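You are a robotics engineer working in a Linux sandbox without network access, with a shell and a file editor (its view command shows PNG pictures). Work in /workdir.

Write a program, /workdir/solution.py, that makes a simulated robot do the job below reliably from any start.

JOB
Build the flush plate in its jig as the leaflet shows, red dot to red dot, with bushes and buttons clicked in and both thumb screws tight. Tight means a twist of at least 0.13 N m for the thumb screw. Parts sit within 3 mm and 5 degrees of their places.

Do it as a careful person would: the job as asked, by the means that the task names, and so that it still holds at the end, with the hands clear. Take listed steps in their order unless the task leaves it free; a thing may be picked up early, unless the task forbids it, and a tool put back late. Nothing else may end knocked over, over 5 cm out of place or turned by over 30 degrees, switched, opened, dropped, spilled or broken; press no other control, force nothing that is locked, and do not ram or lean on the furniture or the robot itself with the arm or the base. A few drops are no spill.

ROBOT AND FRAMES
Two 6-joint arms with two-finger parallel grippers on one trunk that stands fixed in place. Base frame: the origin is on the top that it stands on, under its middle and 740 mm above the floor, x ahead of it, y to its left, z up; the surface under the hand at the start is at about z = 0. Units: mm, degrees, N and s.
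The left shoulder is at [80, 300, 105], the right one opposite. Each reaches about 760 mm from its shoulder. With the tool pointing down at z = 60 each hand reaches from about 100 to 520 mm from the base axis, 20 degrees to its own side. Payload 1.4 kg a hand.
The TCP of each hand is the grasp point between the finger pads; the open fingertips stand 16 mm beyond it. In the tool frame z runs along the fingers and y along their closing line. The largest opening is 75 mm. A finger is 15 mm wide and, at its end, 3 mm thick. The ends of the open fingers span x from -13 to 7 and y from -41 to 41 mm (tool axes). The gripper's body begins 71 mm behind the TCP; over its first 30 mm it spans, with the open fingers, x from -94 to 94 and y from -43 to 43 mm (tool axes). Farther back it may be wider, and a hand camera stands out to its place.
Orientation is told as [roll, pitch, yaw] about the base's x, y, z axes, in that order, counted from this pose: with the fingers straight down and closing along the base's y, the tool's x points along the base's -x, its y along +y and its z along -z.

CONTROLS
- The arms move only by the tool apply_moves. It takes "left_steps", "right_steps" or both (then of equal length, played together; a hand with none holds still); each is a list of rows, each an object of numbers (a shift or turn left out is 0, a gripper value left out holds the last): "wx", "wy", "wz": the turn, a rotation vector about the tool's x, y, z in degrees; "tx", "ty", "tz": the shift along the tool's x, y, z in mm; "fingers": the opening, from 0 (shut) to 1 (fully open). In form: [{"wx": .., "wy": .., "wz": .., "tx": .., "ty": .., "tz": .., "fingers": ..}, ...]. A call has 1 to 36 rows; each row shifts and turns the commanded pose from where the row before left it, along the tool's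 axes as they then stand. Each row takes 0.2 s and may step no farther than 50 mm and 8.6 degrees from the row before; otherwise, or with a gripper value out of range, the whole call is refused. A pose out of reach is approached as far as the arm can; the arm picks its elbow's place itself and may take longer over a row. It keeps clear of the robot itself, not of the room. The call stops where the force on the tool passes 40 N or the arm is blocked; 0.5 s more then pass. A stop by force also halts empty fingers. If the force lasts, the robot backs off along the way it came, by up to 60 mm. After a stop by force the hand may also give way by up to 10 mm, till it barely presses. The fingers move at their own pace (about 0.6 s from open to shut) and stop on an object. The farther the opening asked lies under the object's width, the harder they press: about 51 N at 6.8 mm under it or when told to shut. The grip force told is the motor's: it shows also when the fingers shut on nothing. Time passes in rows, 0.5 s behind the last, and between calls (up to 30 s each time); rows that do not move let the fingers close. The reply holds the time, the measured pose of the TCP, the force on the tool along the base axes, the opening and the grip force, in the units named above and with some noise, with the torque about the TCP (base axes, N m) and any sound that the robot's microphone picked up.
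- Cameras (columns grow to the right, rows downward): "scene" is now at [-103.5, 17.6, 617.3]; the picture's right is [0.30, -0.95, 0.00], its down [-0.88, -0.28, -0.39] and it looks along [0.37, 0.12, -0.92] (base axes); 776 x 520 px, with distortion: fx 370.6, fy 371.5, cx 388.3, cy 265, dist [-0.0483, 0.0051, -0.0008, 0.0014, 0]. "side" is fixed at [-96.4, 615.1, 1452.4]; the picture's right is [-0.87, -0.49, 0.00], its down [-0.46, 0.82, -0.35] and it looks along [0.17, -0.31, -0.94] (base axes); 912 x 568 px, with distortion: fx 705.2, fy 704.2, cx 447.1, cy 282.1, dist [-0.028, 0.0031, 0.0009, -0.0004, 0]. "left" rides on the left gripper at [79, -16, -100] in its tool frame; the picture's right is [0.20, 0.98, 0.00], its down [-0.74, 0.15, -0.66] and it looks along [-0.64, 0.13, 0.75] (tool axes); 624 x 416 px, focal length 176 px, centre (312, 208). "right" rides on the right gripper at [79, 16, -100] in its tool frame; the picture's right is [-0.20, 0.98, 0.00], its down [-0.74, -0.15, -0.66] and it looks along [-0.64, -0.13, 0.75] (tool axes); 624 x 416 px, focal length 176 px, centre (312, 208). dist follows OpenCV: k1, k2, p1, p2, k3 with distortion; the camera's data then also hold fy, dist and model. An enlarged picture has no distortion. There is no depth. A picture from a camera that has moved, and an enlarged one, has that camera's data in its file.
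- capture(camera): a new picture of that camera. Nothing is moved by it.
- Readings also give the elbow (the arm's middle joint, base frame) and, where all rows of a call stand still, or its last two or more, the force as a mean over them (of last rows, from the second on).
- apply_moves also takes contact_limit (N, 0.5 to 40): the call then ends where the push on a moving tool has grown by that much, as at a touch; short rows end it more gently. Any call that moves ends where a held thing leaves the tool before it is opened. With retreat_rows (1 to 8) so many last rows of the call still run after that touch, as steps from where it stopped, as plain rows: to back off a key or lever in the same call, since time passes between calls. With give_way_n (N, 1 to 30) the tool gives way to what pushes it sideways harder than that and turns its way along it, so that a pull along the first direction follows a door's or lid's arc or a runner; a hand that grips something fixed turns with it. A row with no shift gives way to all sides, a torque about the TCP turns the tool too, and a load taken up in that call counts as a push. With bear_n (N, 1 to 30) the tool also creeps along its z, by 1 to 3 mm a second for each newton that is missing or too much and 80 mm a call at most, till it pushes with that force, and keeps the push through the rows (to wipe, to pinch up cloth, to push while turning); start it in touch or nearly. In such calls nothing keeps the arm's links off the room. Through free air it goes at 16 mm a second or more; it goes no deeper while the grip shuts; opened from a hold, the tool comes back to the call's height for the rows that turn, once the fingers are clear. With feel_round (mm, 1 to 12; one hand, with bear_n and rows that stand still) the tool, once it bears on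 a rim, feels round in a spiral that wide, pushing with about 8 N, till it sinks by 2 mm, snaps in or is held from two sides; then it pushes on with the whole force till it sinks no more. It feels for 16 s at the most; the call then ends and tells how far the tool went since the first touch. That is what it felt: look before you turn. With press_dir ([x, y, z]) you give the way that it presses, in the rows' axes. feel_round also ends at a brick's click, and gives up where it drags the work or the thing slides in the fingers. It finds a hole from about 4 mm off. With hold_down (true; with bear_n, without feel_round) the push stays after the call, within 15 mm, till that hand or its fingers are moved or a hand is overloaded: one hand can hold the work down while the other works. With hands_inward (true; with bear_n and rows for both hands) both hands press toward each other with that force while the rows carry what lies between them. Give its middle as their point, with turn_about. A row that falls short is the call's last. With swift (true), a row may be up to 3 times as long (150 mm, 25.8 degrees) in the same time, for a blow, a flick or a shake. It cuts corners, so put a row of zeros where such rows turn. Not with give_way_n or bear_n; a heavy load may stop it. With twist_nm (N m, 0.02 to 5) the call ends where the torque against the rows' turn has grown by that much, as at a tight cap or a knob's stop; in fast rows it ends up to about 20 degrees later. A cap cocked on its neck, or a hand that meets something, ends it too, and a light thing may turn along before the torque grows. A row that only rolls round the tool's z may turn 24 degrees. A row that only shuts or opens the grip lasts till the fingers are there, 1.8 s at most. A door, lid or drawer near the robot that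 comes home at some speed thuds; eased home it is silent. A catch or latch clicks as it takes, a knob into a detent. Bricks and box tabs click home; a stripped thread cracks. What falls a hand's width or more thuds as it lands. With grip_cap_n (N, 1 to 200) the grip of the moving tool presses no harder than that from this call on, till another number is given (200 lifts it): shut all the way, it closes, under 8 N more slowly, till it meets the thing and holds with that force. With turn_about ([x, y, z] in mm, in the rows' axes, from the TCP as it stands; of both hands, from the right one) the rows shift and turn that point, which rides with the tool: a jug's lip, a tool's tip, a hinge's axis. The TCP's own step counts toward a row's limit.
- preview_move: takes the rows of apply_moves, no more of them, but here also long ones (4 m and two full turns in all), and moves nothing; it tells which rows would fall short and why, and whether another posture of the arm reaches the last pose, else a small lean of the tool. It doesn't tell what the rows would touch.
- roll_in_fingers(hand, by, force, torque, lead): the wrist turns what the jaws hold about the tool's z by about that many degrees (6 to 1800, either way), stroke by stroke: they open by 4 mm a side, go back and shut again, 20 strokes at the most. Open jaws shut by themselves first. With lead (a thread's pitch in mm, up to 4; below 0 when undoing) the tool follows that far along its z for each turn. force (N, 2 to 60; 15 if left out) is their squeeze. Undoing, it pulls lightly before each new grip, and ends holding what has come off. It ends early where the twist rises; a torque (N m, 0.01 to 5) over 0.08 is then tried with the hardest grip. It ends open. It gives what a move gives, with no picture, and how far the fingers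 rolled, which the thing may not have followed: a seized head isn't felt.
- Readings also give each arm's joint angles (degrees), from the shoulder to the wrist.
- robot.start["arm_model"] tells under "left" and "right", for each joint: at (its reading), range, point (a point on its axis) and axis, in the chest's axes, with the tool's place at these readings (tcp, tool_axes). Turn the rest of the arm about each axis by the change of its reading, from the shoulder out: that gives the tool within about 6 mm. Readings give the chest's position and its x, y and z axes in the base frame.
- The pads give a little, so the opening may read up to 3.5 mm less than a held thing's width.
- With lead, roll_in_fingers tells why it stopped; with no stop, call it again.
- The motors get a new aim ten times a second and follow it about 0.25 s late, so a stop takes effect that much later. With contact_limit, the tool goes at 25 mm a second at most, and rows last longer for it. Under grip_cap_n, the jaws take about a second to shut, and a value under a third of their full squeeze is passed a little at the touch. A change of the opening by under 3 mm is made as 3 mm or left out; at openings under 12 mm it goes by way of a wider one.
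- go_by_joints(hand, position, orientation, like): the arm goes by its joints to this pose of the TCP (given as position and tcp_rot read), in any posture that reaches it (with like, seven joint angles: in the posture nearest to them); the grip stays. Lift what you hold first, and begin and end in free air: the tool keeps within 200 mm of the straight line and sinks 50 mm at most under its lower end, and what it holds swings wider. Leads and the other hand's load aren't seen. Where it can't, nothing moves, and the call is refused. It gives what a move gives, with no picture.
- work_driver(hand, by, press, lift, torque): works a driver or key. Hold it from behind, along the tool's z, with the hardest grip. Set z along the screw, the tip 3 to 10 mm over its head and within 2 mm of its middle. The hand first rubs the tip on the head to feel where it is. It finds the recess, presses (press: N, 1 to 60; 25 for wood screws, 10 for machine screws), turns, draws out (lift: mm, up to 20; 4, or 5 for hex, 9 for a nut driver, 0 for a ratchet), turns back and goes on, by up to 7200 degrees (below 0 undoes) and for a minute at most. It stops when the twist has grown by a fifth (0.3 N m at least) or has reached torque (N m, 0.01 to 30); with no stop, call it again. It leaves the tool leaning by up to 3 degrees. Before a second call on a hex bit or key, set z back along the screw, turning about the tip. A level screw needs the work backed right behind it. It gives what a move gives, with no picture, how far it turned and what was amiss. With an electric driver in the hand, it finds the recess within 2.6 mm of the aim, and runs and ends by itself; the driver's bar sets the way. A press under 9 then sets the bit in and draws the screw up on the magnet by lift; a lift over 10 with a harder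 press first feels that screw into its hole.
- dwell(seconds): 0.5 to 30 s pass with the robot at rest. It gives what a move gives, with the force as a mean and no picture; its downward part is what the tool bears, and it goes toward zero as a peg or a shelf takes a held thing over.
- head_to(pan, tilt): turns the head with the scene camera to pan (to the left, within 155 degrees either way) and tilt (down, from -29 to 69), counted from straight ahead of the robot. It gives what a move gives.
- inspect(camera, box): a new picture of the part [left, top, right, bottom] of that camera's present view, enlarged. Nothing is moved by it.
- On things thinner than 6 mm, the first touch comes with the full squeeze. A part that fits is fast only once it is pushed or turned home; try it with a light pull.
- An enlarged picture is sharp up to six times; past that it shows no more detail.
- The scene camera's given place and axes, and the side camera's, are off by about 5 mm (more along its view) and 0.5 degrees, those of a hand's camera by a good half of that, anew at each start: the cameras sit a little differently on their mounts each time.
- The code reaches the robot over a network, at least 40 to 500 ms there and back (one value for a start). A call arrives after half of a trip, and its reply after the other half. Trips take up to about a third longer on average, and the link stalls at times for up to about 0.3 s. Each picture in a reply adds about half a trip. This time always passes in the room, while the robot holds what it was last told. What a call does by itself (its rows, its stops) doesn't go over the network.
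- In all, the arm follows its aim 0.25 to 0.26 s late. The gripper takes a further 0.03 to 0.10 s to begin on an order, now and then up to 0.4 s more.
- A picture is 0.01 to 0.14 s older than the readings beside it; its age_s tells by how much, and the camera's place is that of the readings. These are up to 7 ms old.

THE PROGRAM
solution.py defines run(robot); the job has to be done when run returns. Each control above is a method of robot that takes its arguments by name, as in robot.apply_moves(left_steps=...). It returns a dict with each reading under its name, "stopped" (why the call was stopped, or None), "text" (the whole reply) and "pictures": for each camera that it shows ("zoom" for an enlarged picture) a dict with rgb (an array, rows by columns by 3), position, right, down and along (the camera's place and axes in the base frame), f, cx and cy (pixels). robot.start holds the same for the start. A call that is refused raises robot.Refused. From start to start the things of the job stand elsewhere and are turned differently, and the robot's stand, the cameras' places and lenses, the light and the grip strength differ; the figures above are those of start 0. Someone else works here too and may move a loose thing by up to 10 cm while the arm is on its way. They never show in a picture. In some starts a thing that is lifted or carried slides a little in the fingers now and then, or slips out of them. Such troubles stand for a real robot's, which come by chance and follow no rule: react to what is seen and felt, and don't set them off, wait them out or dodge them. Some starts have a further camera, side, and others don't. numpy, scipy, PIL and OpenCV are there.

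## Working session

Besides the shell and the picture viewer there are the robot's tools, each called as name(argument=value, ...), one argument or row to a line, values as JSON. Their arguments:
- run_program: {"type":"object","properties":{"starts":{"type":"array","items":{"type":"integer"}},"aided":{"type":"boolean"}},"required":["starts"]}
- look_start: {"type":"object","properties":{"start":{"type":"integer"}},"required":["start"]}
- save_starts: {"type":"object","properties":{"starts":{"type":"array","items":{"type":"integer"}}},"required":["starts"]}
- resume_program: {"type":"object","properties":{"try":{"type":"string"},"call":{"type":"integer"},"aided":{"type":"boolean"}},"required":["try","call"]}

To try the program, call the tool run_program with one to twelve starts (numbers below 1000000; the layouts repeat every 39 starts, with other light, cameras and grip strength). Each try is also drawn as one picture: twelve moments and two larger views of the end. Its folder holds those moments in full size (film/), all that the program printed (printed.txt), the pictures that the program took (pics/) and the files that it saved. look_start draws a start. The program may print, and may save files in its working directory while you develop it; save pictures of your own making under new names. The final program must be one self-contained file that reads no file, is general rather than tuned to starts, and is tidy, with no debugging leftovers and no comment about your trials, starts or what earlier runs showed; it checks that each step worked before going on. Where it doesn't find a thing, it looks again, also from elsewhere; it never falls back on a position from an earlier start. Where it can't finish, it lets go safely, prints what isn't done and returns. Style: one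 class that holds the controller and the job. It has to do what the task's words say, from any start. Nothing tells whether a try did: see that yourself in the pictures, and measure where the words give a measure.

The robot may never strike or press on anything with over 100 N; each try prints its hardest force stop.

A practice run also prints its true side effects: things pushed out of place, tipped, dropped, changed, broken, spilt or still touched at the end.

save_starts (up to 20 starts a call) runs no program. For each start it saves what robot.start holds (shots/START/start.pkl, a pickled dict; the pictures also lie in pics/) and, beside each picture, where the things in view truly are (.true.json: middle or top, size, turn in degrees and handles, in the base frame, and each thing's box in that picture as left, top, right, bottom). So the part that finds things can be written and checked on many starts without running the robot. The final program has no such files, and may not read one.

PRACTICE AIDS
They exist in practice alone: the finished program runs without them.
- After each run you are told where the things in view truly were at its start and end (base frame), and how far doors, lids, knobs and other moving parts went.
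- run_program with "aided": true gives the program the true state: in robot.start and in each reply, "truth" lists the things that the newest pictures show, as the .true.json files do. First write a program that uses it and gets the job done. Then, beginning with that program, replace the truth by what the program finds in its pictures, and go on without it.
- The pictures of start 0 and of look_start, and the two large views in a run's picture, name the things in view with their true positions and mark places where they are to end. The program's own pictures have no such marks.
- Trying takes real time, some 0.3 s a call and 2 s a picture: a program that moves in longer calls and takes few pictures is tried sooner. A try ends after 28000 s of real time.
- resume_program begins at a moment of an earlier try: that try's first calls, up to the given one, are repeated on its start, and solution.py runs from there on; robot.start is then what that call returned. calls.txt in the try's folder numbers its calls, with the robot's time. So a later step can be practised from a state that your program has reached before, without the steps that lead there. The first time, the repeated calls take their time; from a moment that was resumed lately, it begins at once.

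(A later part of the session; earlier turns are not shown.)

```bash
cd /workdir; wc -l src/*; cat src/a_head* src/b_robot*
```

```text
   151 src/a_head.py
   177 src/b_robot.py
   213 src/c_parts.py
   204 src/d_vision.py
   468 src/e_class.py
   366 src/f_move.py
   478 src/g_job.py
  2057 total
"""Builds the flush plate in its jig with a two-armed robot.

Every part has a solid model. The models are fitted to the edges in the
pictures, and one Kalman filter keeps the poses of the parts together with the
errors of the arms and the cameras. Grasps and paths are planned against a
height map of what has been found. Lengths are in mm, angles in degrees, and a
pose is a 4 x 4 matrix.
"""
from contextlib import suppress
from functools import cache
from itertools import product
from types import SimpleNamespace

import cv2
import numpy as np
from numpy.linalg import cholesky, inv, norm
from scipy.ndimage import gaussian_filter1d
from scipy.spatial import ConvexHull
from scipy.spatial.transform import Rotation

X, Y, Z = 0, 1, 2


# Poses

def about(axis, degrees):
    """The pose (or poses) turned about one axis."""
    angle = np.radians(np.asarray(degrees, float))
    i, j = (axis + 1) % 3, (axis + 2) % 3
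    T = np.tile(np.eye(4), angle.shape + (1, 1))
    T[..., i, i] = T[..., j, j] = np.cos(angle)
    T[..., j, i], T[..., i, j] = np.sin(angle), -np.sin(angle)
    return T


def shift(x=0.0, y=0.0, z=0.0):
    """The pose (or poses) shifted without a turn."""
    offset = np.stack(np.broadcast_arrays(x, y, z), -1)
    T = np.tile(np.eye(4), offset.shape[:-1] + (1, 1))
    T[..., :3, 3] = offset
    return T


def pose(position, rotation):
    T = shift(*position)
    T[:3, :3] = rotation
    return T


def from_twist(twist):
    """The pose of a twist: a shift followed by a rotation vector."""
    return pose(twist[:3], Rotation.from_rotvec(twist[3:], degrees=True).as_matrix())


def to_twist(T):
    return np.r_[T[:3, 3], Rotation.from_matrix(T[:3, :3]).as_rotvec(degrees=True)]


def adjoint(T):
    """Carries a small twist from the frame T into the frame that T is given in."""
    R = T[:3, :3]
    return np.block([[R, np.radians(np.cross(T[:3, 3], R.T).T)], [np.zeros((3, 3)), R]])


def carry(T, points):
    """The points (n x 3) under the pose or poses T."""
    return np.asarray(points, float) @ np.swapaxes(T[..., :3, :3], -1, -2) + T[..., None, :3, 3]


def from_segment(points, start, end):
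    """Distances of points from the line segment between start and end."""
    line = end - start
    share = np.clip(((points - start) * line).sum(-1) / (line * line).sum(-1), 0, 1)
    return norm(points - start - share[..., None] * line, axis=-1)


# Solid models: unions of convex solids, each given by its corners

def box(x0, x1, y0, y1, z0, z1):
    return np.array(list(product((x0, x1), (y0, y1), (z0, z1))), float)


def lathe(profile, x=0.0, y=0.0, sides=24):
    """A round solid about a vertical axis, from (radius, height) pairs."""
    angle = np.arange(sides) * 2 * np.pi / sides
    ring = np.c_[np.cos(angle), np.sin(angle), 0 * angle] * 2 / (1 + np.cos(np.pi / sides))
    return np.vstack([radius * ring + (x, y, z) for radius, z in profile])


def capsule(start, end, radius):
    corners = np.array([c for c in product((-1, 0, 1), repeat=3) if any(c)])
    ball = radius * corners / norm(corners, axis=1)[:, None]
    return np.vstack([ball + start, ball + end])


def planes_of(solid):
    planes = ConvexHull(solid).equations
    return planes[np.unique(np.round(planes, 3) + 0.0, axis=0, return_index=True)[1]]


def model_of(solids, rings=(), step=4.0):
    """Samples the edges of the solids and of level circles (x, y, z, radius).

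    An edge sample holds its point, its direction, the normals of its two
    faces, whether it is sharp, and its weight.
    """
    rows = []
    for solid in solids:
        hull = ConvexHull(solid)
        for i, k in product(range(len(hull.neighbors)), range(3)):
            j = hull.neighbors[i, k]
            one, other = hull.equations[[i, j], :3]
            if j > i and one @ other < 0.9999:
                a, b = solid[np.delete(hull.simplices[i], k)]
                length = norm(b - a)
                count = max(1, round(length / step))
                tail = np.r_[(b - a) / length, one, other, one @ other < 0.85, min(1, length / step)]
                rows += [np.r_[a + (b - a) * (n + 0.5) / count, tail] for n in range(count)]
    edges = np.array(rows)
    hulls = [planes_of(solid) for solid in solids]
    for hull, (one, other) in product(hulls, ((6, 9), (9, 6))):
        probe = edges[:, :3] + 0.2 * edges[:, one:one + 3] - 0.1 * edges[:, other:other + 3]
        edges = edges[(probe @ hull[:, :3].T + hull[:, 3]).max(1) > 0]
    rows = list(edges)
    for x, y, z, radius in rings:
        for a in np.linspace(0, 2 * np.pi, max(12, round(2 * np.pi * radius / step)), endpoint=False):
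            c, s = np.cos(a), np.sin(a)
            rows.append(np.r_[x + radius * c, y + radius * s, z, -s, c, 0, 0, 0, 1, 0, 0, 1, 1, 1])
    corners = np.vstack(solids)
    middle, inner = (corners.min(0) + corners.max(0)) / 2, np.maximum(np.ptp(corners, axis=0) / 2 - 6, 0)
    girth = middle + inner * [(x, y, 0) for x in np.linspace(-1, 1, 2 + int(inner[X] / 20)) for y in (-1, 0, 1)]
    return SimpleNamespace(solids=solids, hulls=hulls, edges=np.array(rows), corners=corners, girth=girth,
                           middle=middle, radius=norm(corners - middle, axis=1).max(), rings=rings)


def hidden(points, eye, hulls):
    """Which points lie behind one of the hulls, as seen from the eye."""
    result = np.zeros(len(points), bool)
    for hull in hulls:
        near = points @ hull[:, :3].T + hull[:, 3] + 0.15
        far = hull[:, :3] @ eye + hull[:, 3] + 0.15
        if (far < 0).all():
            continue
        with np.errstate(divide="ignore", invalid="ignore"):
            crossing = near / (near - far)
        enter = np.where((near > 0) & (far <= 0), crossing, 0).max(1)
        leave = np.where((near <= 0) & (far > 0), crossing, 1).min(1)
        result |= (enter < leave) & ~((near > 0) & (far > 0)).any(1)
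    return result


# The robot

HANDS = ("left", "right")
OTHER = {"left": "right", "right": "left"}
SIDE = {"left": 1, "right": -1}
BASE = {hand: np.array([60.0, 300.0 * side, 105.0]) for hand, side in SIDE.items()}
ROOT = {hand: shift(*place) for hand, place in BASE.items()}
DOWN = about(Y, 180)
TOOL = DOWN @ shift(44, 0, 166.2)
# Each joint: its place in the link before it, its axis, and its angle at zero.
JOINTS = (((0, 0, 0), Z, 0), ((20, 0, 0), Y, 0), ((0, 0, 264), Y, -90),
          ((245, 0, 60), Y, -90), ((0, 0, -74), X, 0), ((0, 0, 0), Z, 0))
LIMITS = np.array([(-146, 146), (-88, 118), (28, 175), (-84, 84), (-86, 86), (-118, 118)], float)
# The posture in which the tool's position is read best.
HOME = np.array([0, 18, 90, 72, 0, 0], float)
# How far each joint trails its command through friction, and its stiffness in N mm a degree.
DRAG = np.array([0.13, 0.3, 0.25, 0.27, 0.32, 0.3])
STIFFNESS = np.repeat([1400.0, 175.0], 3)
MAST = np.array([(0, 0, 0), (-155, 0, 600)], float)
FULL_OPENING = 75.0
FINGER_TIP = 14.3
# A finger's sections: z, the x of its slanted back, and the y of its two faces.
FINGER = ((FINGER_TIP, -5.1, 0.1, 2.9), (-2.1, -19, 0.1, 5.45), (-13.8, -29.7, 0.9, 7.6),
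          (-36.1, -49.5, 2.2, 16.7), (-68, -82, 3.5, 26))
PALM = box(-94, 12, -48, 48, -130, -68)
# Balls (x, y, z, radius) that enclose the open hand, its camera and the wrist.
HAND_BALLS = np.array([(5, 44, -5, 15), (5, -44, -5, 15), (-9, 46, -57, 29), (-9, -46, -57, 29),
                       (-66, 29, -76, 42), (-66, -29, -76, 42), (-10, 0, -95, 46),
                       (82, -17, -116, 26), (-48, 0, -168, 50)], float)
# The radii of balls along the arm, from the wrist to the shoulder.
ARM_RADII = (48, 47, 45, 50, 55, 45, 40, 40)


def nearer_hand(point):
    return "left" if point[Y] > 0 else "right"


def reach_to(points):
    """How far the points lie from the nearer arm's axis."""
    return np.min([norm(points[..., :2] - BASE[hand][:2], axis=-1) for hand in HANDS], 0)


def raised(hand, poses, height):
    """Tool poses raised by so much; close to the arm's own base they also draw away from it."""
    away = poses[..., :2, 3] - BASE[hand][:2]
    reach = norm(away, axis=-1)
    share = np.clip(1.2 * (height - 25), 0, np.maximum(160 - reach, 0)) / reach
    return shift(share * away[..., X], share * away[..., Y], height) @ poses


def frames_of(root, joints):
    """The poses of the six links and of the tool of the arm at the root, for one posture or many."""
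    T, frames = root, []
    for n, (place, axis, zero) in enumerate(JOINTS):
        T = T @ shift(*place) @ about(axis, joints[..., n] + zero)
        frames.append(T)
    return frames + [T @ TOOL]


def joints_for(root, tool):
    """The elbow-up posture for a tool pose (or poses); NaN where it is too far."""
    wrist = inv(root) @ tool @ inv(TOOL)
    x, y, z = np.moveaxis(wrist[..., :3, 3], -1, 0)
    swing = np.degrees(np.arctan2(y, x))
    R = about(Z, -swing) @ wrist
    pitch = np.arctan2(R[..., 0, 2], R[..., 2, 2])
    out, up = np.hypot(x, y) - 20 + 74 * np.sin(pitch), z + 74 * np.cos(pitch)
    span = np.hypot(out, up)
    cosine = (264 ** 2 + span ** 2 - 245 ** 2 - 60 ** 2) / (2 * 264 * span)
    lean = np.arctan2(out, up) - np.arccos(np.where(np.abs(cosine) < 1, cosine, np.nan))
    forearm = np.arctan2(264 * np.cos(lean) - up, out - 264 * np.sin(lean)) + np.arctan2(60, 245)
    rest = (lean, forearm - lean + np.pi / 2, pitch - forearm + np.pi / 2,
            -np.arcsin(np.clip(R[..., 1, 2], -1, 1)), np.arctan2(R[..., 1, 0], R[..., 1, 1]))
    return np.stack([swing, *np.degrees(rest)], -1)


def swings_of(frames, T):
    """The twist in the frame T for one degree of each joint, by columns."""
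    return np.array([adjoint(inv(T) @ frame)[:, 3 + axis] for frame, (_, axis, _) in zip(frames, JOINTS)]).T


def rows_of(twists):
    """The rows for these steps of a tool, split where they are too long."""
    rows = []
    for twist in twists:
        parts = int(max(norm(twist[:3]) / 49.5, norm(twist[3:]) / 8.55)) + 1
        rows += [dict(zip(("tx", "ty", "tz", "wx", "wy", "wz"), (twist / parts).tolist())) for _ in range(parts)]
    return rows


def pressing(hand, joints, force):
    """The posture to aim for, so that the soft joints push the tool straight down with that force."""
    frames = frames_of(ROOT[hand], joints)
    levers = [np.cross(frame[..., :3, axis], (frames[6] - frame)[..., :3, 3])[..., Z]
              for frame, (_, axis, _) in zip(frames, JOINTS)]
    return joints - force * np.stack(levers, -1) / STIFFNESS


def finger_lines(side, opening):
    """A finger's corners, by section from the tip back, by back or front edge, by face."""
    return np.array([[[(x, side * (opening / 2 + y), z) for y in (inner, outer)] for x in (back, 6.3)]
                     for z, back, inner, outer in FINGER])


def fingers_of(opening):
    """The solids of both fingers, those at the tips first."""
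    return [finger_lines(side, opening)[n:n + 2].reshape(-1, 3) for n in range(4) for side in (1, -1)]


def camera_housing(hand):
    return box(50, 108, -16 * SIDE[hand] - 22, -16 * SIDE[hand] + 22, -135, -85)


@cache
def finger_points(opening):
    """Points that cover the outlines and outer faces of both fingers, closest together at the tips."""
    points = []
    for side, face in product((1, -1), (0, 0.5, 1)):
        lines = finger_lines(side, opening)
        outline = lines[:, :, 0] * (1 - face) + lines[:, :, 1] * face
        points.append(np.linspace(*outline[0], 5))
        for n in range(2 if face == 0.5 else 0, 4):
            for back, front in np.linspace(outline[n], outline[n + 1], (7, 5, 7, 8)[n])[1:]:
                points.append(np.linspace(back, front, (5, 7, 5, 2)[n] if face == 1 else 2))
    return np.vstack(points)


def pushers_for(opening, rolls, lift, height):
    """Tool poses in which the fingers, so far off the floor, push along x on a thing that begins at the origin."""
    turns = np.array([about(Y, slant) @ about(X, lean) @ DOWN @ about(Z, roll)
                      for slant, lean, roll in product(range(-60, 61, 6), range(-60, 61, 10), rolls)])
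    turns = turns[turns[:, Z, Z] < -0.45]
    points = carry(turns, finger_points(opening))
    lowest = points[..., Z].min(1)
    section = np.where(points[..., Z:] < lowest[:, None, None] + max(height - lift, 4), points, np.nan)
    low, high = np.nanmin(section, 1), np.nanmax(section, 1)
    return shift(-high[:, X], -(low + high)[:, Y] / 2, lift - lowest) @ turns


def body_points(hand):
    """Points that cover the edges of the palm and of the camera's housing."""
    return model_of([PALM, camera_housing(hand)], step=14).edges[:, :3]


def balls_of(hand, frames, opening=FULL_OPENING, load=()):
    """The centres and radii of balls that enclose the hand with its load, the forearm and the upper arm."""
    shoulder, elbow, wrist = (frame[..., None, :3, 3] for frame in frames[1:4])
    share = np.linspace(0, 1, 5)[:, None]
    balls = np.vstack([HAND_BALLS * (1, SIDE[hand], 1, 1), *[(*point, 12) for point in load]])
    balls[:4, Y] -= np.sign(balls[:4, Y]) * (FULL_OPENING - opening) / 2
    centres = carry(frames[6], balls[:, :3]), wrist + share * (elbow - wrist), elbow + share[1:4] * (shoulder - elbow)
    return np.concatenate(centres, -2), np.r_[balls[:, 3], ARM_RADII]


def arm_solids(hand, joints):
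    """Solids that generously cover an arm without its fingers."""
    frames = frames_of(ROOT[hand], joints)
    shoulder, elbow, wrist, hub = (frame[:3, 3] for frame in frames[1:5])
    foot = BASE[hand] * (1, 1, 0)
    return [box(-38, 38, -103, 103, 0, 4) + foot, lathe([(46, 0), (50, 125)], *foot[:2], 12),
            capsule(shoulder, elbow, 48), capsule(elbow, elbow + 0.25 * (wrist - elbow), 66),
            capsule(elbow, wrist, 52), capsule(wrist, hub, 50),
            carry(frames[6], box(-100, 15, -60, 60, -170, -64)), carry(frames[6], camera_housing(hand))]


def own_clearance(frames, centres, radii):
    """How far the hand keeps from its own upper arm and both arms' bases, and the whole arm from the mast."""
    n = -len(ARM_RADII)
    beside = np.abs(np.abs(centres[..., :n, :] - (46.5, 0, 0)) - (0, 300, 0))
    base = np.minimum(*(norm(np.maximum(beside - (half, 65, 55), 0), axis=-1) - rounding
                        for half, rounding in ((19, 29.5), (0, 39))))
    upper_arm = from_segment(centres[..., :n, :], *(f[..., None, :3, 3] for f in frames[1:3])) - 36
    foot = from_segment(centres, np.array([0, 0, -20.0]), np.array([0, 0, 41.0])) - 51
    mast = np.minimum(from_segment(centres, *MAST) - 30, foot)
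    return np.minimum((np.minimum(base, upper_arm) - radii[:n]).min(-1), (mast - radii).min(-1))
```

```bash
cd /workdir; cat src/e_class*
```

```text
class Builder:
    """The controller and the job. Whatever goes wrong in a step raises RuntimeError, and is tried again."""

    def __init__(self, robot):
        self.robot, self.reply = robot, robot.start
        names = ["jig", "rack"] + [name for stage in LEAFLET for name, _, _ in stage]
        self.things = [SimpleNamespace(name=name, kind=KINDS[name], T=None, hand=None, base=None, built=False,
                                       block=n, width=0.0, peg=None, tried={hand: [] for hand in HANDS})
                       for n, name in enumerate(names)]
        for spring, peg in zip(self.missing("spring"), RACK_PEGS):
            spring.peg = shift(*peg, RACK_TOP)
        self.jig, self.rack, self.frame, self.plate = map(self.first, ("jig", "rack", "frame", "plate"))
        self.stages = [[SimpleNamespace(name=name, base=self.first(base), place=place, thing=None, fast=False)
                        for name, base, place in stage] for stage in LEAFLET]
        self.surveyed, self.reviewed = False, True
        # The filter has six numbers for each thing, for each camera's mount, for each arm's root,
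        # for the lasting offsets of its joints and for the slack in them.
        doubts = {thing.block: (0,) * 6 for thing in self.things}
        doubts["guess"] = (0,) * 6
        doubts["mount", "scene"] = (4, 4, 6, 0.5, 0.5, 0.5)
        for hand in HANDS:
            doubts["mount", hand] = (2.5, 2.5, 2.5, 0.25, 0.25, 0.25)
            doubts["root", hand] = (1.5, 1.5, 2.5, 0.4, 0.9, 0.1)
            doubts["offset", hand] = (0.7, 0.7, 0.7, 3.0, 2.2, 2.7)
            doubts["slack", hand] = SLACK
        self.blocks = {key: slice(6 * n, 6 * n + 6) for n, key in enumerate(doubts)}
        self.P = np.diag(np.concatenate(list(doubts.values())) ** 2)
        for hand in HANDS:
            self.tie_root(hand)
        self.root = dict(ROOT)
        self.offset = {hand: np.zeros(6) for hand in HANDS}
        self.slack = {hand: np.zeros(6) for hand in HANDS}
        self.lead = {hand: np.zeros(6) for hand in HANDS}
        self.mount = {camera: np.eye(4) for camera in (*HANDS, "scene")}
        self.casts = {camera: colour_cast(robot.start["pictures"][camera]["rgb"]) for camera in self.mount}
        self.lenses = {camera: view_of(robot.start["pictures"][camera], camera, self.casts[camera])
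                       for camera in self.mount}
        self.brackets = {hand: inv(self.reading(hand)) @ self.lenses[hand].given for hand in HANDS}
        self.last_seen_at = {hand: self.joints(hand) for hand in HANDS}
        self.rest = dict(self.last_seen_at)
        self.calibrated, self.clicked, self.suspects, self.leniency = set(), False, [], 0.0
        self.bodies = {hand: body_points(hand) for hand in HANDS}
        self.green = np.zeros((len(ROOM_Y), len(ROOM_X)), bool)
        self.not_green = self.green.copy()
        self.searched = np.zeros(self.green.shape, np.float32)
        self.table = self.bare = self.walls = self.room = self.ahead = self.heights = None
        self.random = np.random.default_rng(1)

    def tie_root(self, hand):
        """The readings are shifted so that the joints' offsets turn the tool at home, but hardly move it."""
        frames = frames_of(ROOT[hand], HOME)
        anchor, tie, root = shift(*frames[6][:3, 3]), np.eye(len(self.P)), self.blocks["root", hand]
        tie[root, root] = adjoint(inv(ROOT[hand]) @ anchor)
        tie[root, self.blocks["offset", hand]] = -tie[root, root][:, :3] @ swings_of(frames, anchor)[:3]
        self.P = tie @ self.P @ tie.T

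    # Where the robot and the things are

    def reading(self, hand):
        roll, pitch, yaw = self.reply[hand + "_tcp_rot"]
        return shift(*self.reply[hand + "_position"]) @ about(Z, yaw) @ about(Y, pitch) @ about(X, roll) @ DOWN

    def error(self, hand):
        return self.offset[hand] + self.slack[hand]

    def joints(self, hand):
        return joints_for(ROOT[hand], self.reading(hand)) + self.error(hand)

    def frames(self, hand, joints):
        return frames_of(self.root[hand], joints)

    def posture(self, hand, T):
        return joints_for(self.root[hand], T)

    def tool(self, hand):
        return self.frames(hand, self.joints(hand))[6]

    def opening(self, hand):
        return self.reply[hand + "_grip_width"]

    def where(self, thing):
        return self.tool(thing.hand) @ thing.T if thing.hand else thing.T

    def middle(self, thing):
        return carry(self.where(thing), [thing.kind.model.middle])[0]

    def first(self, name):
        return next(thing for thing in self.things if thing.name == name)

    def known(self):
        return [thing for thing in self.things if thing.T is not None]

    def missing(self, name):
        return [thing for thing in self.things if thing.name == name and thing.T is None]

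    def held(self, hand):
        return next((thing for thing in self.things if thing.hand == hand), None)

    def eye(self, view):
        if view.camera == "scene":
            return view.given @ self.mount["scene"]
        return self.tool(view.camera) @ self.brackets[view.camera] @ self.mount[view.camera]

    def assume(self, thing, T, doubt, hand=None, base=None):
        """Starts a thing's estimate afresh, in the frame of the hand that holds it or the base that bears it."""
        thing.T, thing.hand, thing.base = base.T @ T if base else T, hand, base
        block, back = self.blocks[thing.block], np.kron(np.eye(2), T[:3, :3].T)
        tie = np.zeros((6, len(self.P)))
        if base:
            tie[:, self.blocks[base.block]] = adjoint(inv(T))
        self.P[block] = tie @ self.P
        self.P[:, block] = self.P @ tie.T
        self.P[block, block] += back @ np.diag(np.square(doubt)) @ back.T

    def loosen(self, thing, doubt):
        """Allows for a thing having shifted, together with what it bears."""
        spread, back = np.zeros((len(self.P), 6)), np.kron(np.eye(2), thing.T[:3, :3].T)
        for other in self.known():
            if other is thing or other.base is thing:
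                spread[self.blocks[other.block]] = adjoint(inv(other.T) @ thing.T) @ back * doubt
        self.P = self.P + spread @ spread.T

    # Looking and listening

    def hear(self, reply):
        """A part snaps as it clicks home, and pops as it comes out again."""
        sounds = reply.get("heard", "")
        self.clicked = (self.clicked or "snap" in sounds) and "pop" not in sounds
        return reply

    def look(self, camera, centre=None, radius=0.0):
        """Takes a picture: the whole view, or a ball about the centre enlarged."""
        if centre is None:
            picture = self.hear(self.robot.capture(camera=camera))["pictures"][camera]
        else:
            lens = self.lenses[camera]
            lens.eye = self.eye(lens)
            pixels = np.clip(project(lens, capsule(centre, centre, radius)), 0, lens.size)
            share = np.clip((np.ptp(pixels, axis=0) / lens.size).max(), 1 / 6, 1)
            corner = np.clip((pixels.min(0) + pixels.max(0) - share * lens.size) / 2, 0, (1 - share) * lens.size)
            part = np.r_[corner, corner + share * lens.size].round().tolist()
            picture = self.hear(self.robot.inspect(camera=camera, box=part))["pictures"]["zoom"]
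        view = view_of(picture, camera, self.casts[camera])
        if centre is None:
            self.lenses[camera] = view
        for hand in HANDS:
            self.forget_slack(hand)
        view.eye = self.eye(view)
        return view

    def forget_slack(self, hand):
        """The farther an arm has moved since its last picture, the less is known of its slack."""
        joints, block = self.joints(hand), self.blocks["slack", hand]
        kept = 0.97 * np.exp(-np.abs(joints - self.last_seen_at[hand]).max() / 25)
        self.last_seen_at[hand] = joints
        self.slack[hand] = kept * self.slack[hand]
        self.P[block] *= kept
        self.P[:, block] *= kept
        self.P[block, block] += (1 - kept ** 2) * np.diag(np.square(SLACK))

    def robot_solids(self, camera):
        solids = [capsule(MAST[0], 0.8 * MAST[1], 36), lathe([(56, 0), (56, 35)], sides=12)]
        for hand in HANDS:
            arm, fingers = arm_solids(hand, self.joints(hand) - self.offset[hand]), fingers_of(self.opening(hand))
            if hand != camera:
                fingers = [np.vstack([capsule(p, p, 10) for p in np.vstack(fingers[n::2])]) for n in (0, 1)]
            solids += [carry(self.tool(hand), solid) for solid in fingers]
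            solids += arm[:3] if hand == camera else arm
        return solids

    def blockers(self, view, thing, T):
        """The hulls that may hide a part of the thing, if it is at T."""
        centre, reach = carry(T, [thing.kind.model.middle])[0], thing.kind.model.radius

        def in_line(corners):
            middle = corners.mean(0)
            return from_segment(middle, view.eye[:3, 3], centre) < reach + norm(corners - middle, axis=1).max()

        hulls = [planes_of(solid) - (0, 0, 0, 0.8) for solid in self.robot_solids(view.camera) if in_line(solid)]
        for other in self.known():
            if other is not thing:
                place, model = self.where(other), other.kind.model
                hulls += [hull @ inv(place) + (0, 0, 0, 0.4) for solid, hull in zip(model.solids, model.hulls)
                          if in_line(carry(place, solid))]
        return hulls

    def covered(self, view, above, skip=None):
        """The pixels that show the robot, or a known thing that stands higher than above."""
        solids = self.robot_solids(view.camera)
        for thing in self.known():
            if thing is not skip:
                solids += [s for s in (carry(self.where(thing), s) for s in thing.kind.model.solids)
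                           if s[:, Z].max() > above]
        mask = np.zeros(view.size[::-1], np.uint8)
        for solid in solids:
            paint(mask, view, solid, 2)
        return mask > 0

    def match(self, view, thing, reach=5.0):
        """Fits a thing to a picture within what the filter allows, and changes nothing."""
        view.eye, T = self.eye(view), self.where(thing)
        H = np.zeros((6, len(self.P)))
        H[:, self.blocks[thing.block]] = np.eye(6)
        H[:, self.blocks["mount", view.camera]] = -adjoint(inv(T) @ view.eye)
        for hand in HANDS:
            sign = (hand == thing.hand) - (hand == view.camera)
            swings = sign * swings_of(self.frames(hand, self.joints(hand)), T)
            H[:, self.blocks["offset", hand]] = H[:, self.blocks["slack", hand]] = swings
            H[:, self.blocks["root", hand]] = sign * adjoint(inv(T) @ self.root[hand])
        ray = (inv(T) @ view.eye)[:3, 3]
        noise = np.diag(np.square(PICTURE_NOISE) * (norm(ray) / 150) ** np.repeat((2, 0), 3))
        noise[:3, :3] += np.outer(ray, ray) * DEPTH_DOUBT ** 2 * (not thing.kind.bulky)
        fit = fit_edges(view, thing.kind.model, T, H @ self.P @ H.T + noise, self.blockers(view, thing, T), reach)
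        fit.gain = self.P @ H.T @ inv(fit.basis)
        return fit

    def learn(self, fit):
        change = fit.gain @ fit.x
        self.P = self.P - fit.gain @ (np.eye(6) - fit.covariance) @ fit.gain.T
        for thing in self.known():
            thing.T = thing.T @ from_twist(change[self.blocks[thing.block]])
        for camera in self.mount:
            self.mount[camera] = self.mount[camera] @ from_twist(change[self.blocks["mount", camera]])
        for hand in HANDS:
            self.root[hand] = self.root[hand] @ from_twist(change[self.blocks["root", hand]])
            self.offset[hand] = self.offset[hand] + change[self.blocks["offset", hand]]
            self.slack[hand] = self.slack[hand] + change[self.blocks["slack", hand]]

    def observe(self, view, thing, reach=5.0):
        """Updates the filter if the picture shows the thing about where it should be."""
        fit = self.match(view, thing, reach)
        if thing.hand:
            steady = self.P
            self.loosen(thing, SLIP)
            slid = self.match(view, thing, 8)
            fit, self.P = (slid, self.P) if slid.support > fit.support + 0.08 or fit.x @ fit.x > 40 else (fit, steady)
        if fit.support < thing.kind.support - 0.12 * (thing.built or bool(thing.hand)) or fit.x @ fit.x > 60:
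            return False
        self.learn(fit)
        return True

    def take_bearings(self, hand, reach=5.0):
        view = self.look(hand)
        marks = [thing for thing in self.known() if thing.name in ("jig", "rack") or thing.built]
        view.marks = [self.observe(view, thing, reach) for thing in marks
                      if thing.kind.bulky and norm(self.middle(thing) - view.eye[:3, 3]) < 600]
        return view

    def calibrate(self, hand):
        """Finds the camera's place from the fingers, and the joints' offsets from the jig and the rack."""
        marks = [thing for thing in (self.jig, self.rack) if thing.T is not None]
        if not marks:
            raise RuntimeError("neither the jig nor the rack has been found")
        mark = min(marks, key=lambda thing: norm(self.middle(thing) - BASE[hand]))
        seen = 0
        for roll in (0, 65, -65, 30, -30, 90, -90):
            self.travel(hand, self.viewpoint(hand, self.middle(mark), roll), FULL_OPENING)
            if roll == 0:
                self.sight_fingers(hand)
            view = self.take_bearings(hand, 20)
            if any(view.marks):
                self.search(view, SMALL)
                seen += 1
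            if seen == 3:
                self.calibrated.add(hand)
                return
        raise RuntimeError(f"the {hand} camera does not find the jig")

    def sight_fingers(self, hand):
        model = model_of(fingers_of(self.opening(hand))[:6], step=1.5)
        model.edges = model.edges[(np.abs(model.edges[:, 5]) > 0.05) | (model.edges[:, Z] > 10)]
        view, T = self.look(hand, self.tool(hand)[:3, 3], 42), self.tool(hand)
        H = np.zeros((6, len(self.P)))
        H[:, self.blocks["mount", hand]] = -adjoint(inv(T) @ view.eye)
        fit = fit_edges(view, model, T, H @ self.P @ H.T + np.diag(np.square(PICTURE_NOISE)), (), 5)
        fit.gain = self.P @ H.T @ inv(fit.basis)
        if fit.support > 0.55:
            self.learn(fit)

    # Finding things

    def chart(self, view):
        """Maps the table, the distance from the walls, and the room left by these and by the leaflet."""
        pixels = project(view, level_grid(ROOM_X, ROOM_Y, 0))
        in_view = sample(~self.covered(view, np.inf), pixels) > 0.99
        green = sample(coloured(view, "table"), pixels) > 0.5
        self.green |= in_view & green
        self.not_green |= in_view & ~green
        patches = cv2.morphologyEx(np.uint8(self.green), cv2.MORPH_OPEN, disc(20))
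        _, labels, stats, _ = cv2.connectedComponentsWithStats(patches)
        corners = cv2.boxPoints(cv2.minAreaRect(cv2.findNonZero(patches * (stats[labels, 4] > 600))))
        self.table, free = np.zeros((2, *patches.shape), np.uint8)
        fill(self.table, corners, 1)
        for a, b in zip(corners, np.roll(corners, 1, 0)):
            outward = (a + b) / 2 - corners.mean(0)
            if outward[X] < -0.3 * norm(outward):
                fill(free, np.vstack([corners, corners + 2 * outward]), 1)
        free |= self.table
        tall = self.outline_tall(np.uint8(self.not_green & (patches == 0)))
        self.walls, self.room = (CELL * cv2.distanceTransform(mask, cv2.DIST_L2, 5)
                                 for mask in (free, free & ~(tall & cv2.erode(self.table, disc(70)))))
        self.bare = cv2.erode(self.table & ~tall, disc(10)) & cv2.erode(self.table, disc(30))
        across = min(corners[1] - corners[0], corners[2] - corners[1], key=norm)
        self.ahead = np.r_[across, 0] / norm(across) * np.sign(across[X])

    def outline_tall(self, solid):
        """The wide patches of a map that no thing accounts for. A part seen in one is a picture in the leaflet."""
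        def erase(thing):
            fill(solid, (carry(self.where(thing), thing.kind.model.corners)[:, :2] - CORNER) / CELL, 0, 4)

        for thing in self.known():
            if thing.kind.bulky:
                erase(thing)
        tall = cv2.morphologyEx(solid, cv2.MORPH_OPEN, disc(190))
        for thing in self.known():
            if read_map(tall, self.middle(thing), CELL) and not thing.hand:
                thing.T = None
            else:
                erase(thing)
        for within in [cv2.morphologyEx(solid, cv2.MORPH_OPEN, disc(100))] * 4 + [solid] * 2:
            tall = cv2.dilate(tall, disc(20)) & within
        return tall

    def hints(self, view, names):
        """Places on the table where something of these kinds' colour and size shows, likeliest first."""
        size, colour = min(KINDS[name].model.radius for name in names), KINDS[names[0]].colour
        cell = 2 if size < 30 else CELL
        grid = level_grid(np.arange(ROOM_X[0], ROOM_X[-1], cell), np.arange(ROOM_Y[0], ROOM_Y[-1], cell), 8)
        explained = np.uint8(self.covered(view, np.inf))
        for thing in self.known():
            solids = thing.kind.model.solids if thing.kind.colour == colour else []
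            if colour == "grey" and thing is self.jig:
                solids = [lathe([(7, JIG_TOP)], x) for x in (-148.5, 148.5)] + thing.kind.model.solids[1:]
            for solid in solids:
                paint(explained, view, carry(self.where(thing), solid), 3)
        seen = sample(coloured(view, colour) & (explained == 0), project(view, grid))
        if size < 30:
            moat = read_map(cv2.erode(self.bare, disc(40)) ^ cv2.erode(self.bare, disc(50)), grid, CELL)
            _, labels, stats, _ = cv2.connectedComponentsWithStats(np.uint8((seen > 0.5) & (moat == 0)))
            large = np.uint8((stats[labels, 2:4].max(-1) * cell > 75) & (labels > 0))
            seen[cv2.dilate(large, np.ones((5, 5))) > 0] = 0
        blob = cv2.GaussianBlur(seen, (0, 0), 0.3 * size / cell)
        tops = blob == cv2.dilate(blob, np.ones((int(1.5 * size / cell) | 1,) * 2))
        tops &= (blob > (0.2 if size < 30 else 0.4)) & self.in_range(view, grid)
        tops &= read_map(self.bare, grid, CELL) > 0
        return list(grid[tops][np.argsort(-blob[tops])])

    @staticmethod
    def in_range(view, points):
        """Which points a camera sees steeply enough."""
        return norm(points[..., :2] - view.eye[:2, 3], axis=-1) < 1.8 * view.eye[Z, 3]

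    def stances(self, view, hint, kind):
        """The ways in which a part seen at the hint could stand on the surfaces there.

        Each is a point, the poses about it, and the height above which other things would hide the part.
        """
        if kind.bulky:
            return [(hint, rests_of(kind.rests, kind, 6), 3)]
        holes = [carry(thing.T, [ring[:3]])[0] for thing in self.known() for ring in thing.kind.model.rings
                 if thing.kind.bulky and not thing.hand]
        ray, found = view.eye[:3, 3] - hint, []
        for level in (0, JIG_TOP, JIG_TOP + FLOOR, RACK_TOP, JIG_TOP + 16 + PLATE_TOP):
            point = hint + ray * (level + 8 - hint[Z]) / ray[Z]
            near, around = (read_map(self.heights[1], capsule(point, point, reach)) - float(level) for reach in (9, 22))
            if (np.abs(near) < 2).any():
                gap = near.min() < -8 or any(norm(point - (0, 0, 8) - hole) < 14 for hole in holes)
                rests = kind.rests + [np.eye(4)] if kind.hangs and gap else kind.rests
                found.append((point, shift(z=level) @ rests_of(rests, kind), level + 3))
            if kind.leans and (np.abs(around) < 2).any() and (around > 8).any():
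                found.append((point, shift(z=level) @ rests_of(kind.leans, kind), np.inf))
        return found or [(hint, rests_of(kind.rests, kind), 3)]

    def recognise(self, view, hint, names):
        """The name and pose of whatever fits the picture best at the hint, if anything fits."""
        best, found, likeness = 0.0, (None, None), 0.0
        self.map_heights(*[thing for thing in self.things if not thing.kind.bulky])
        options = [(name, *stance) for name in names for stance in self.stances(view, hint, KINDS[name])]
        for name, point, rests, above in options:
            kind = KINDS[name]
            evidence = np.where(self.covered(view, above), 0, 2 * coloured(view, kind.colour) - 1)
            for score, T in match_outline(view, evidence, kind, rests, point):
                likeness = max(likeness, score)
                guess = SimpleNamespace(kind=kind, block="guess")
                self.assume(guess, T, first_doubt(kind, T))
                fit = self.match(view, guess, 2 + kind.model.radius / 25)
                merit = (fit.support + score) / 2 * min(1, 1.8 * fit.seen) - 0.35 * self.lacks_dot(view, kind, fit.T)
                if merit > kind.merit - self.leniency and merit - kind.merit / 2 > best:
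                    best = merit - kind.merit / 2
                    found = name, T @ from_twist((fit.gain @ fit.x)[self.blocks["guess"]])
        if not best and view.camera == "scene":
            self.suspects.append((likeness, names, hint))
        return found

    @staticmethod
    def lacks_dot(view, kind, T):
        """From 0, if the kind has no red dot or it shows where it should, to 1."""
        if kind.dot is None:
            return 0.0
        tones = sample(view.tone, project(view, carry(T, lathe([(2, kind.dot[Z])], *kind.dot[:2], 8)))[None])[0]
        return np.clip((0.85 - (tones[:, 1] / (tones[:, 0] + 12)).max()) / 0.3, 0, 1)

    def search(self, view, groups=BIG + SMALL):
        """Looks closely at whatever in a wide view could be a missing thing."""
        for names in groups:
            size, tried = max(KINDS[name].model.radius for name in names), []
            gap = 12 + size / 6
            while any(map(self.missing, names)) and len(tried) < 8:
                view.eye = self.eye(view)
                hints = [hint for hint in self.hints(view, names) if all(norm(hint - old) > gap for old in tried)]
                if not hints:
                    break
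                tried.append(hints[0])
                close = self.look(view.camera, hints[0], 1.5 * size + 10) if size < 100 else view
                name, T = self.recognise(close, hints[0], names)
                twins = [thing for thing in self.known() if thing.name == name
                         and norm(self.middle(thing) - carry(T, [thing.kind.model.middle])[0]) < 16]
                for thing in (twins or self.missing(name))[:1]:
                    if thing.built or thing.hand:
                        continue
                    self.assume(thing, T, first_doubt(thing.kind, T))
                    if size >= 100:
                        close = self.look(view.camera, self.middle(thing), thing.kind.model.radius + 10)
                    if not self.observe(close, thing):
                        thing.T = None
                    elif thing.kind.bulky:
                        self.make_room(thing)
        grid = level_grid(ROOM_X, ROOM_Y, 0)
        plain = np.pad(~self.covered(view, 0)[15:-15, 15:-15], 15)
        self.searched += sample(plain, project(view, grid)) * self.in_range(view, grid)

    def make_room(self, found):
        """Forgets the parts that were seen where a bulky thing turns out to stand; the rack bears the springs."""
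        self.map_heights(*[thing for thing in self.things if thing is not found])
        for thing in self.known():
            middle = self.middle(thing)
            if not (thing.kind.bulky or thing.built or thing.hand) and self.headroom(middle[None], 3) < 0:
                thing.T = None
        for spring in self.missing("spring") if found is self.rack else ():
            if spring.peg is not None:
                self.assume(spring, spring.peg, resting(spring.kind, 1, 0.1), base=found)

    def scan(self, groups):
        """Searches with the head's camera."""
        for pan in (0, 50, -50):
            self.reply = self.robot.head_to(pan=pan, tilt=58)
            view = self.look("scene")
            self.chart(view)
            for mark in (self.jig, self.rack):
                if mark.T is not None:
                    self.observe(view, mark)
            self.search(view, groups)

    def explore(self, anywhere):
        """Searches with a hand's camera where the head saw something unclear, or has seen least."""
        self.map_heights()
        grid = level_grid(ROOM_X, ROOM_Y, 0)
        bare = (read_map(self.heights[10], grid) == 0) & (self.table > 0) & (self.room > 40) & (reach_to(grid) < 700)
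        point = grid.reshape(-1, 3)[cv2.GaussianBlur(bare * np.exp(-2 * self.searched), (0, 0), 40 / CELL).argmax()]
        suspects = [entry for entry in self.suspects if any(map(self.missing, entry[1]))]
        if suspects and not anywhere:
            point = max(suspects, key=lambda entry: entry[0])[2]
        self.suspects = [entry for entry in suspects if norm(entry[2] - point) > 60]
        self.searched[norm(grid - point, axis=-1) < 60] += 1
        hand = nearer_hand(point)
        self.make_ready(hand)
        self.travel(hand, self.viewpoint(hand, point, 0, 45, -45, 90, -90), FULL_OPENING)
        self.search(self.take_bearings(hand))
```

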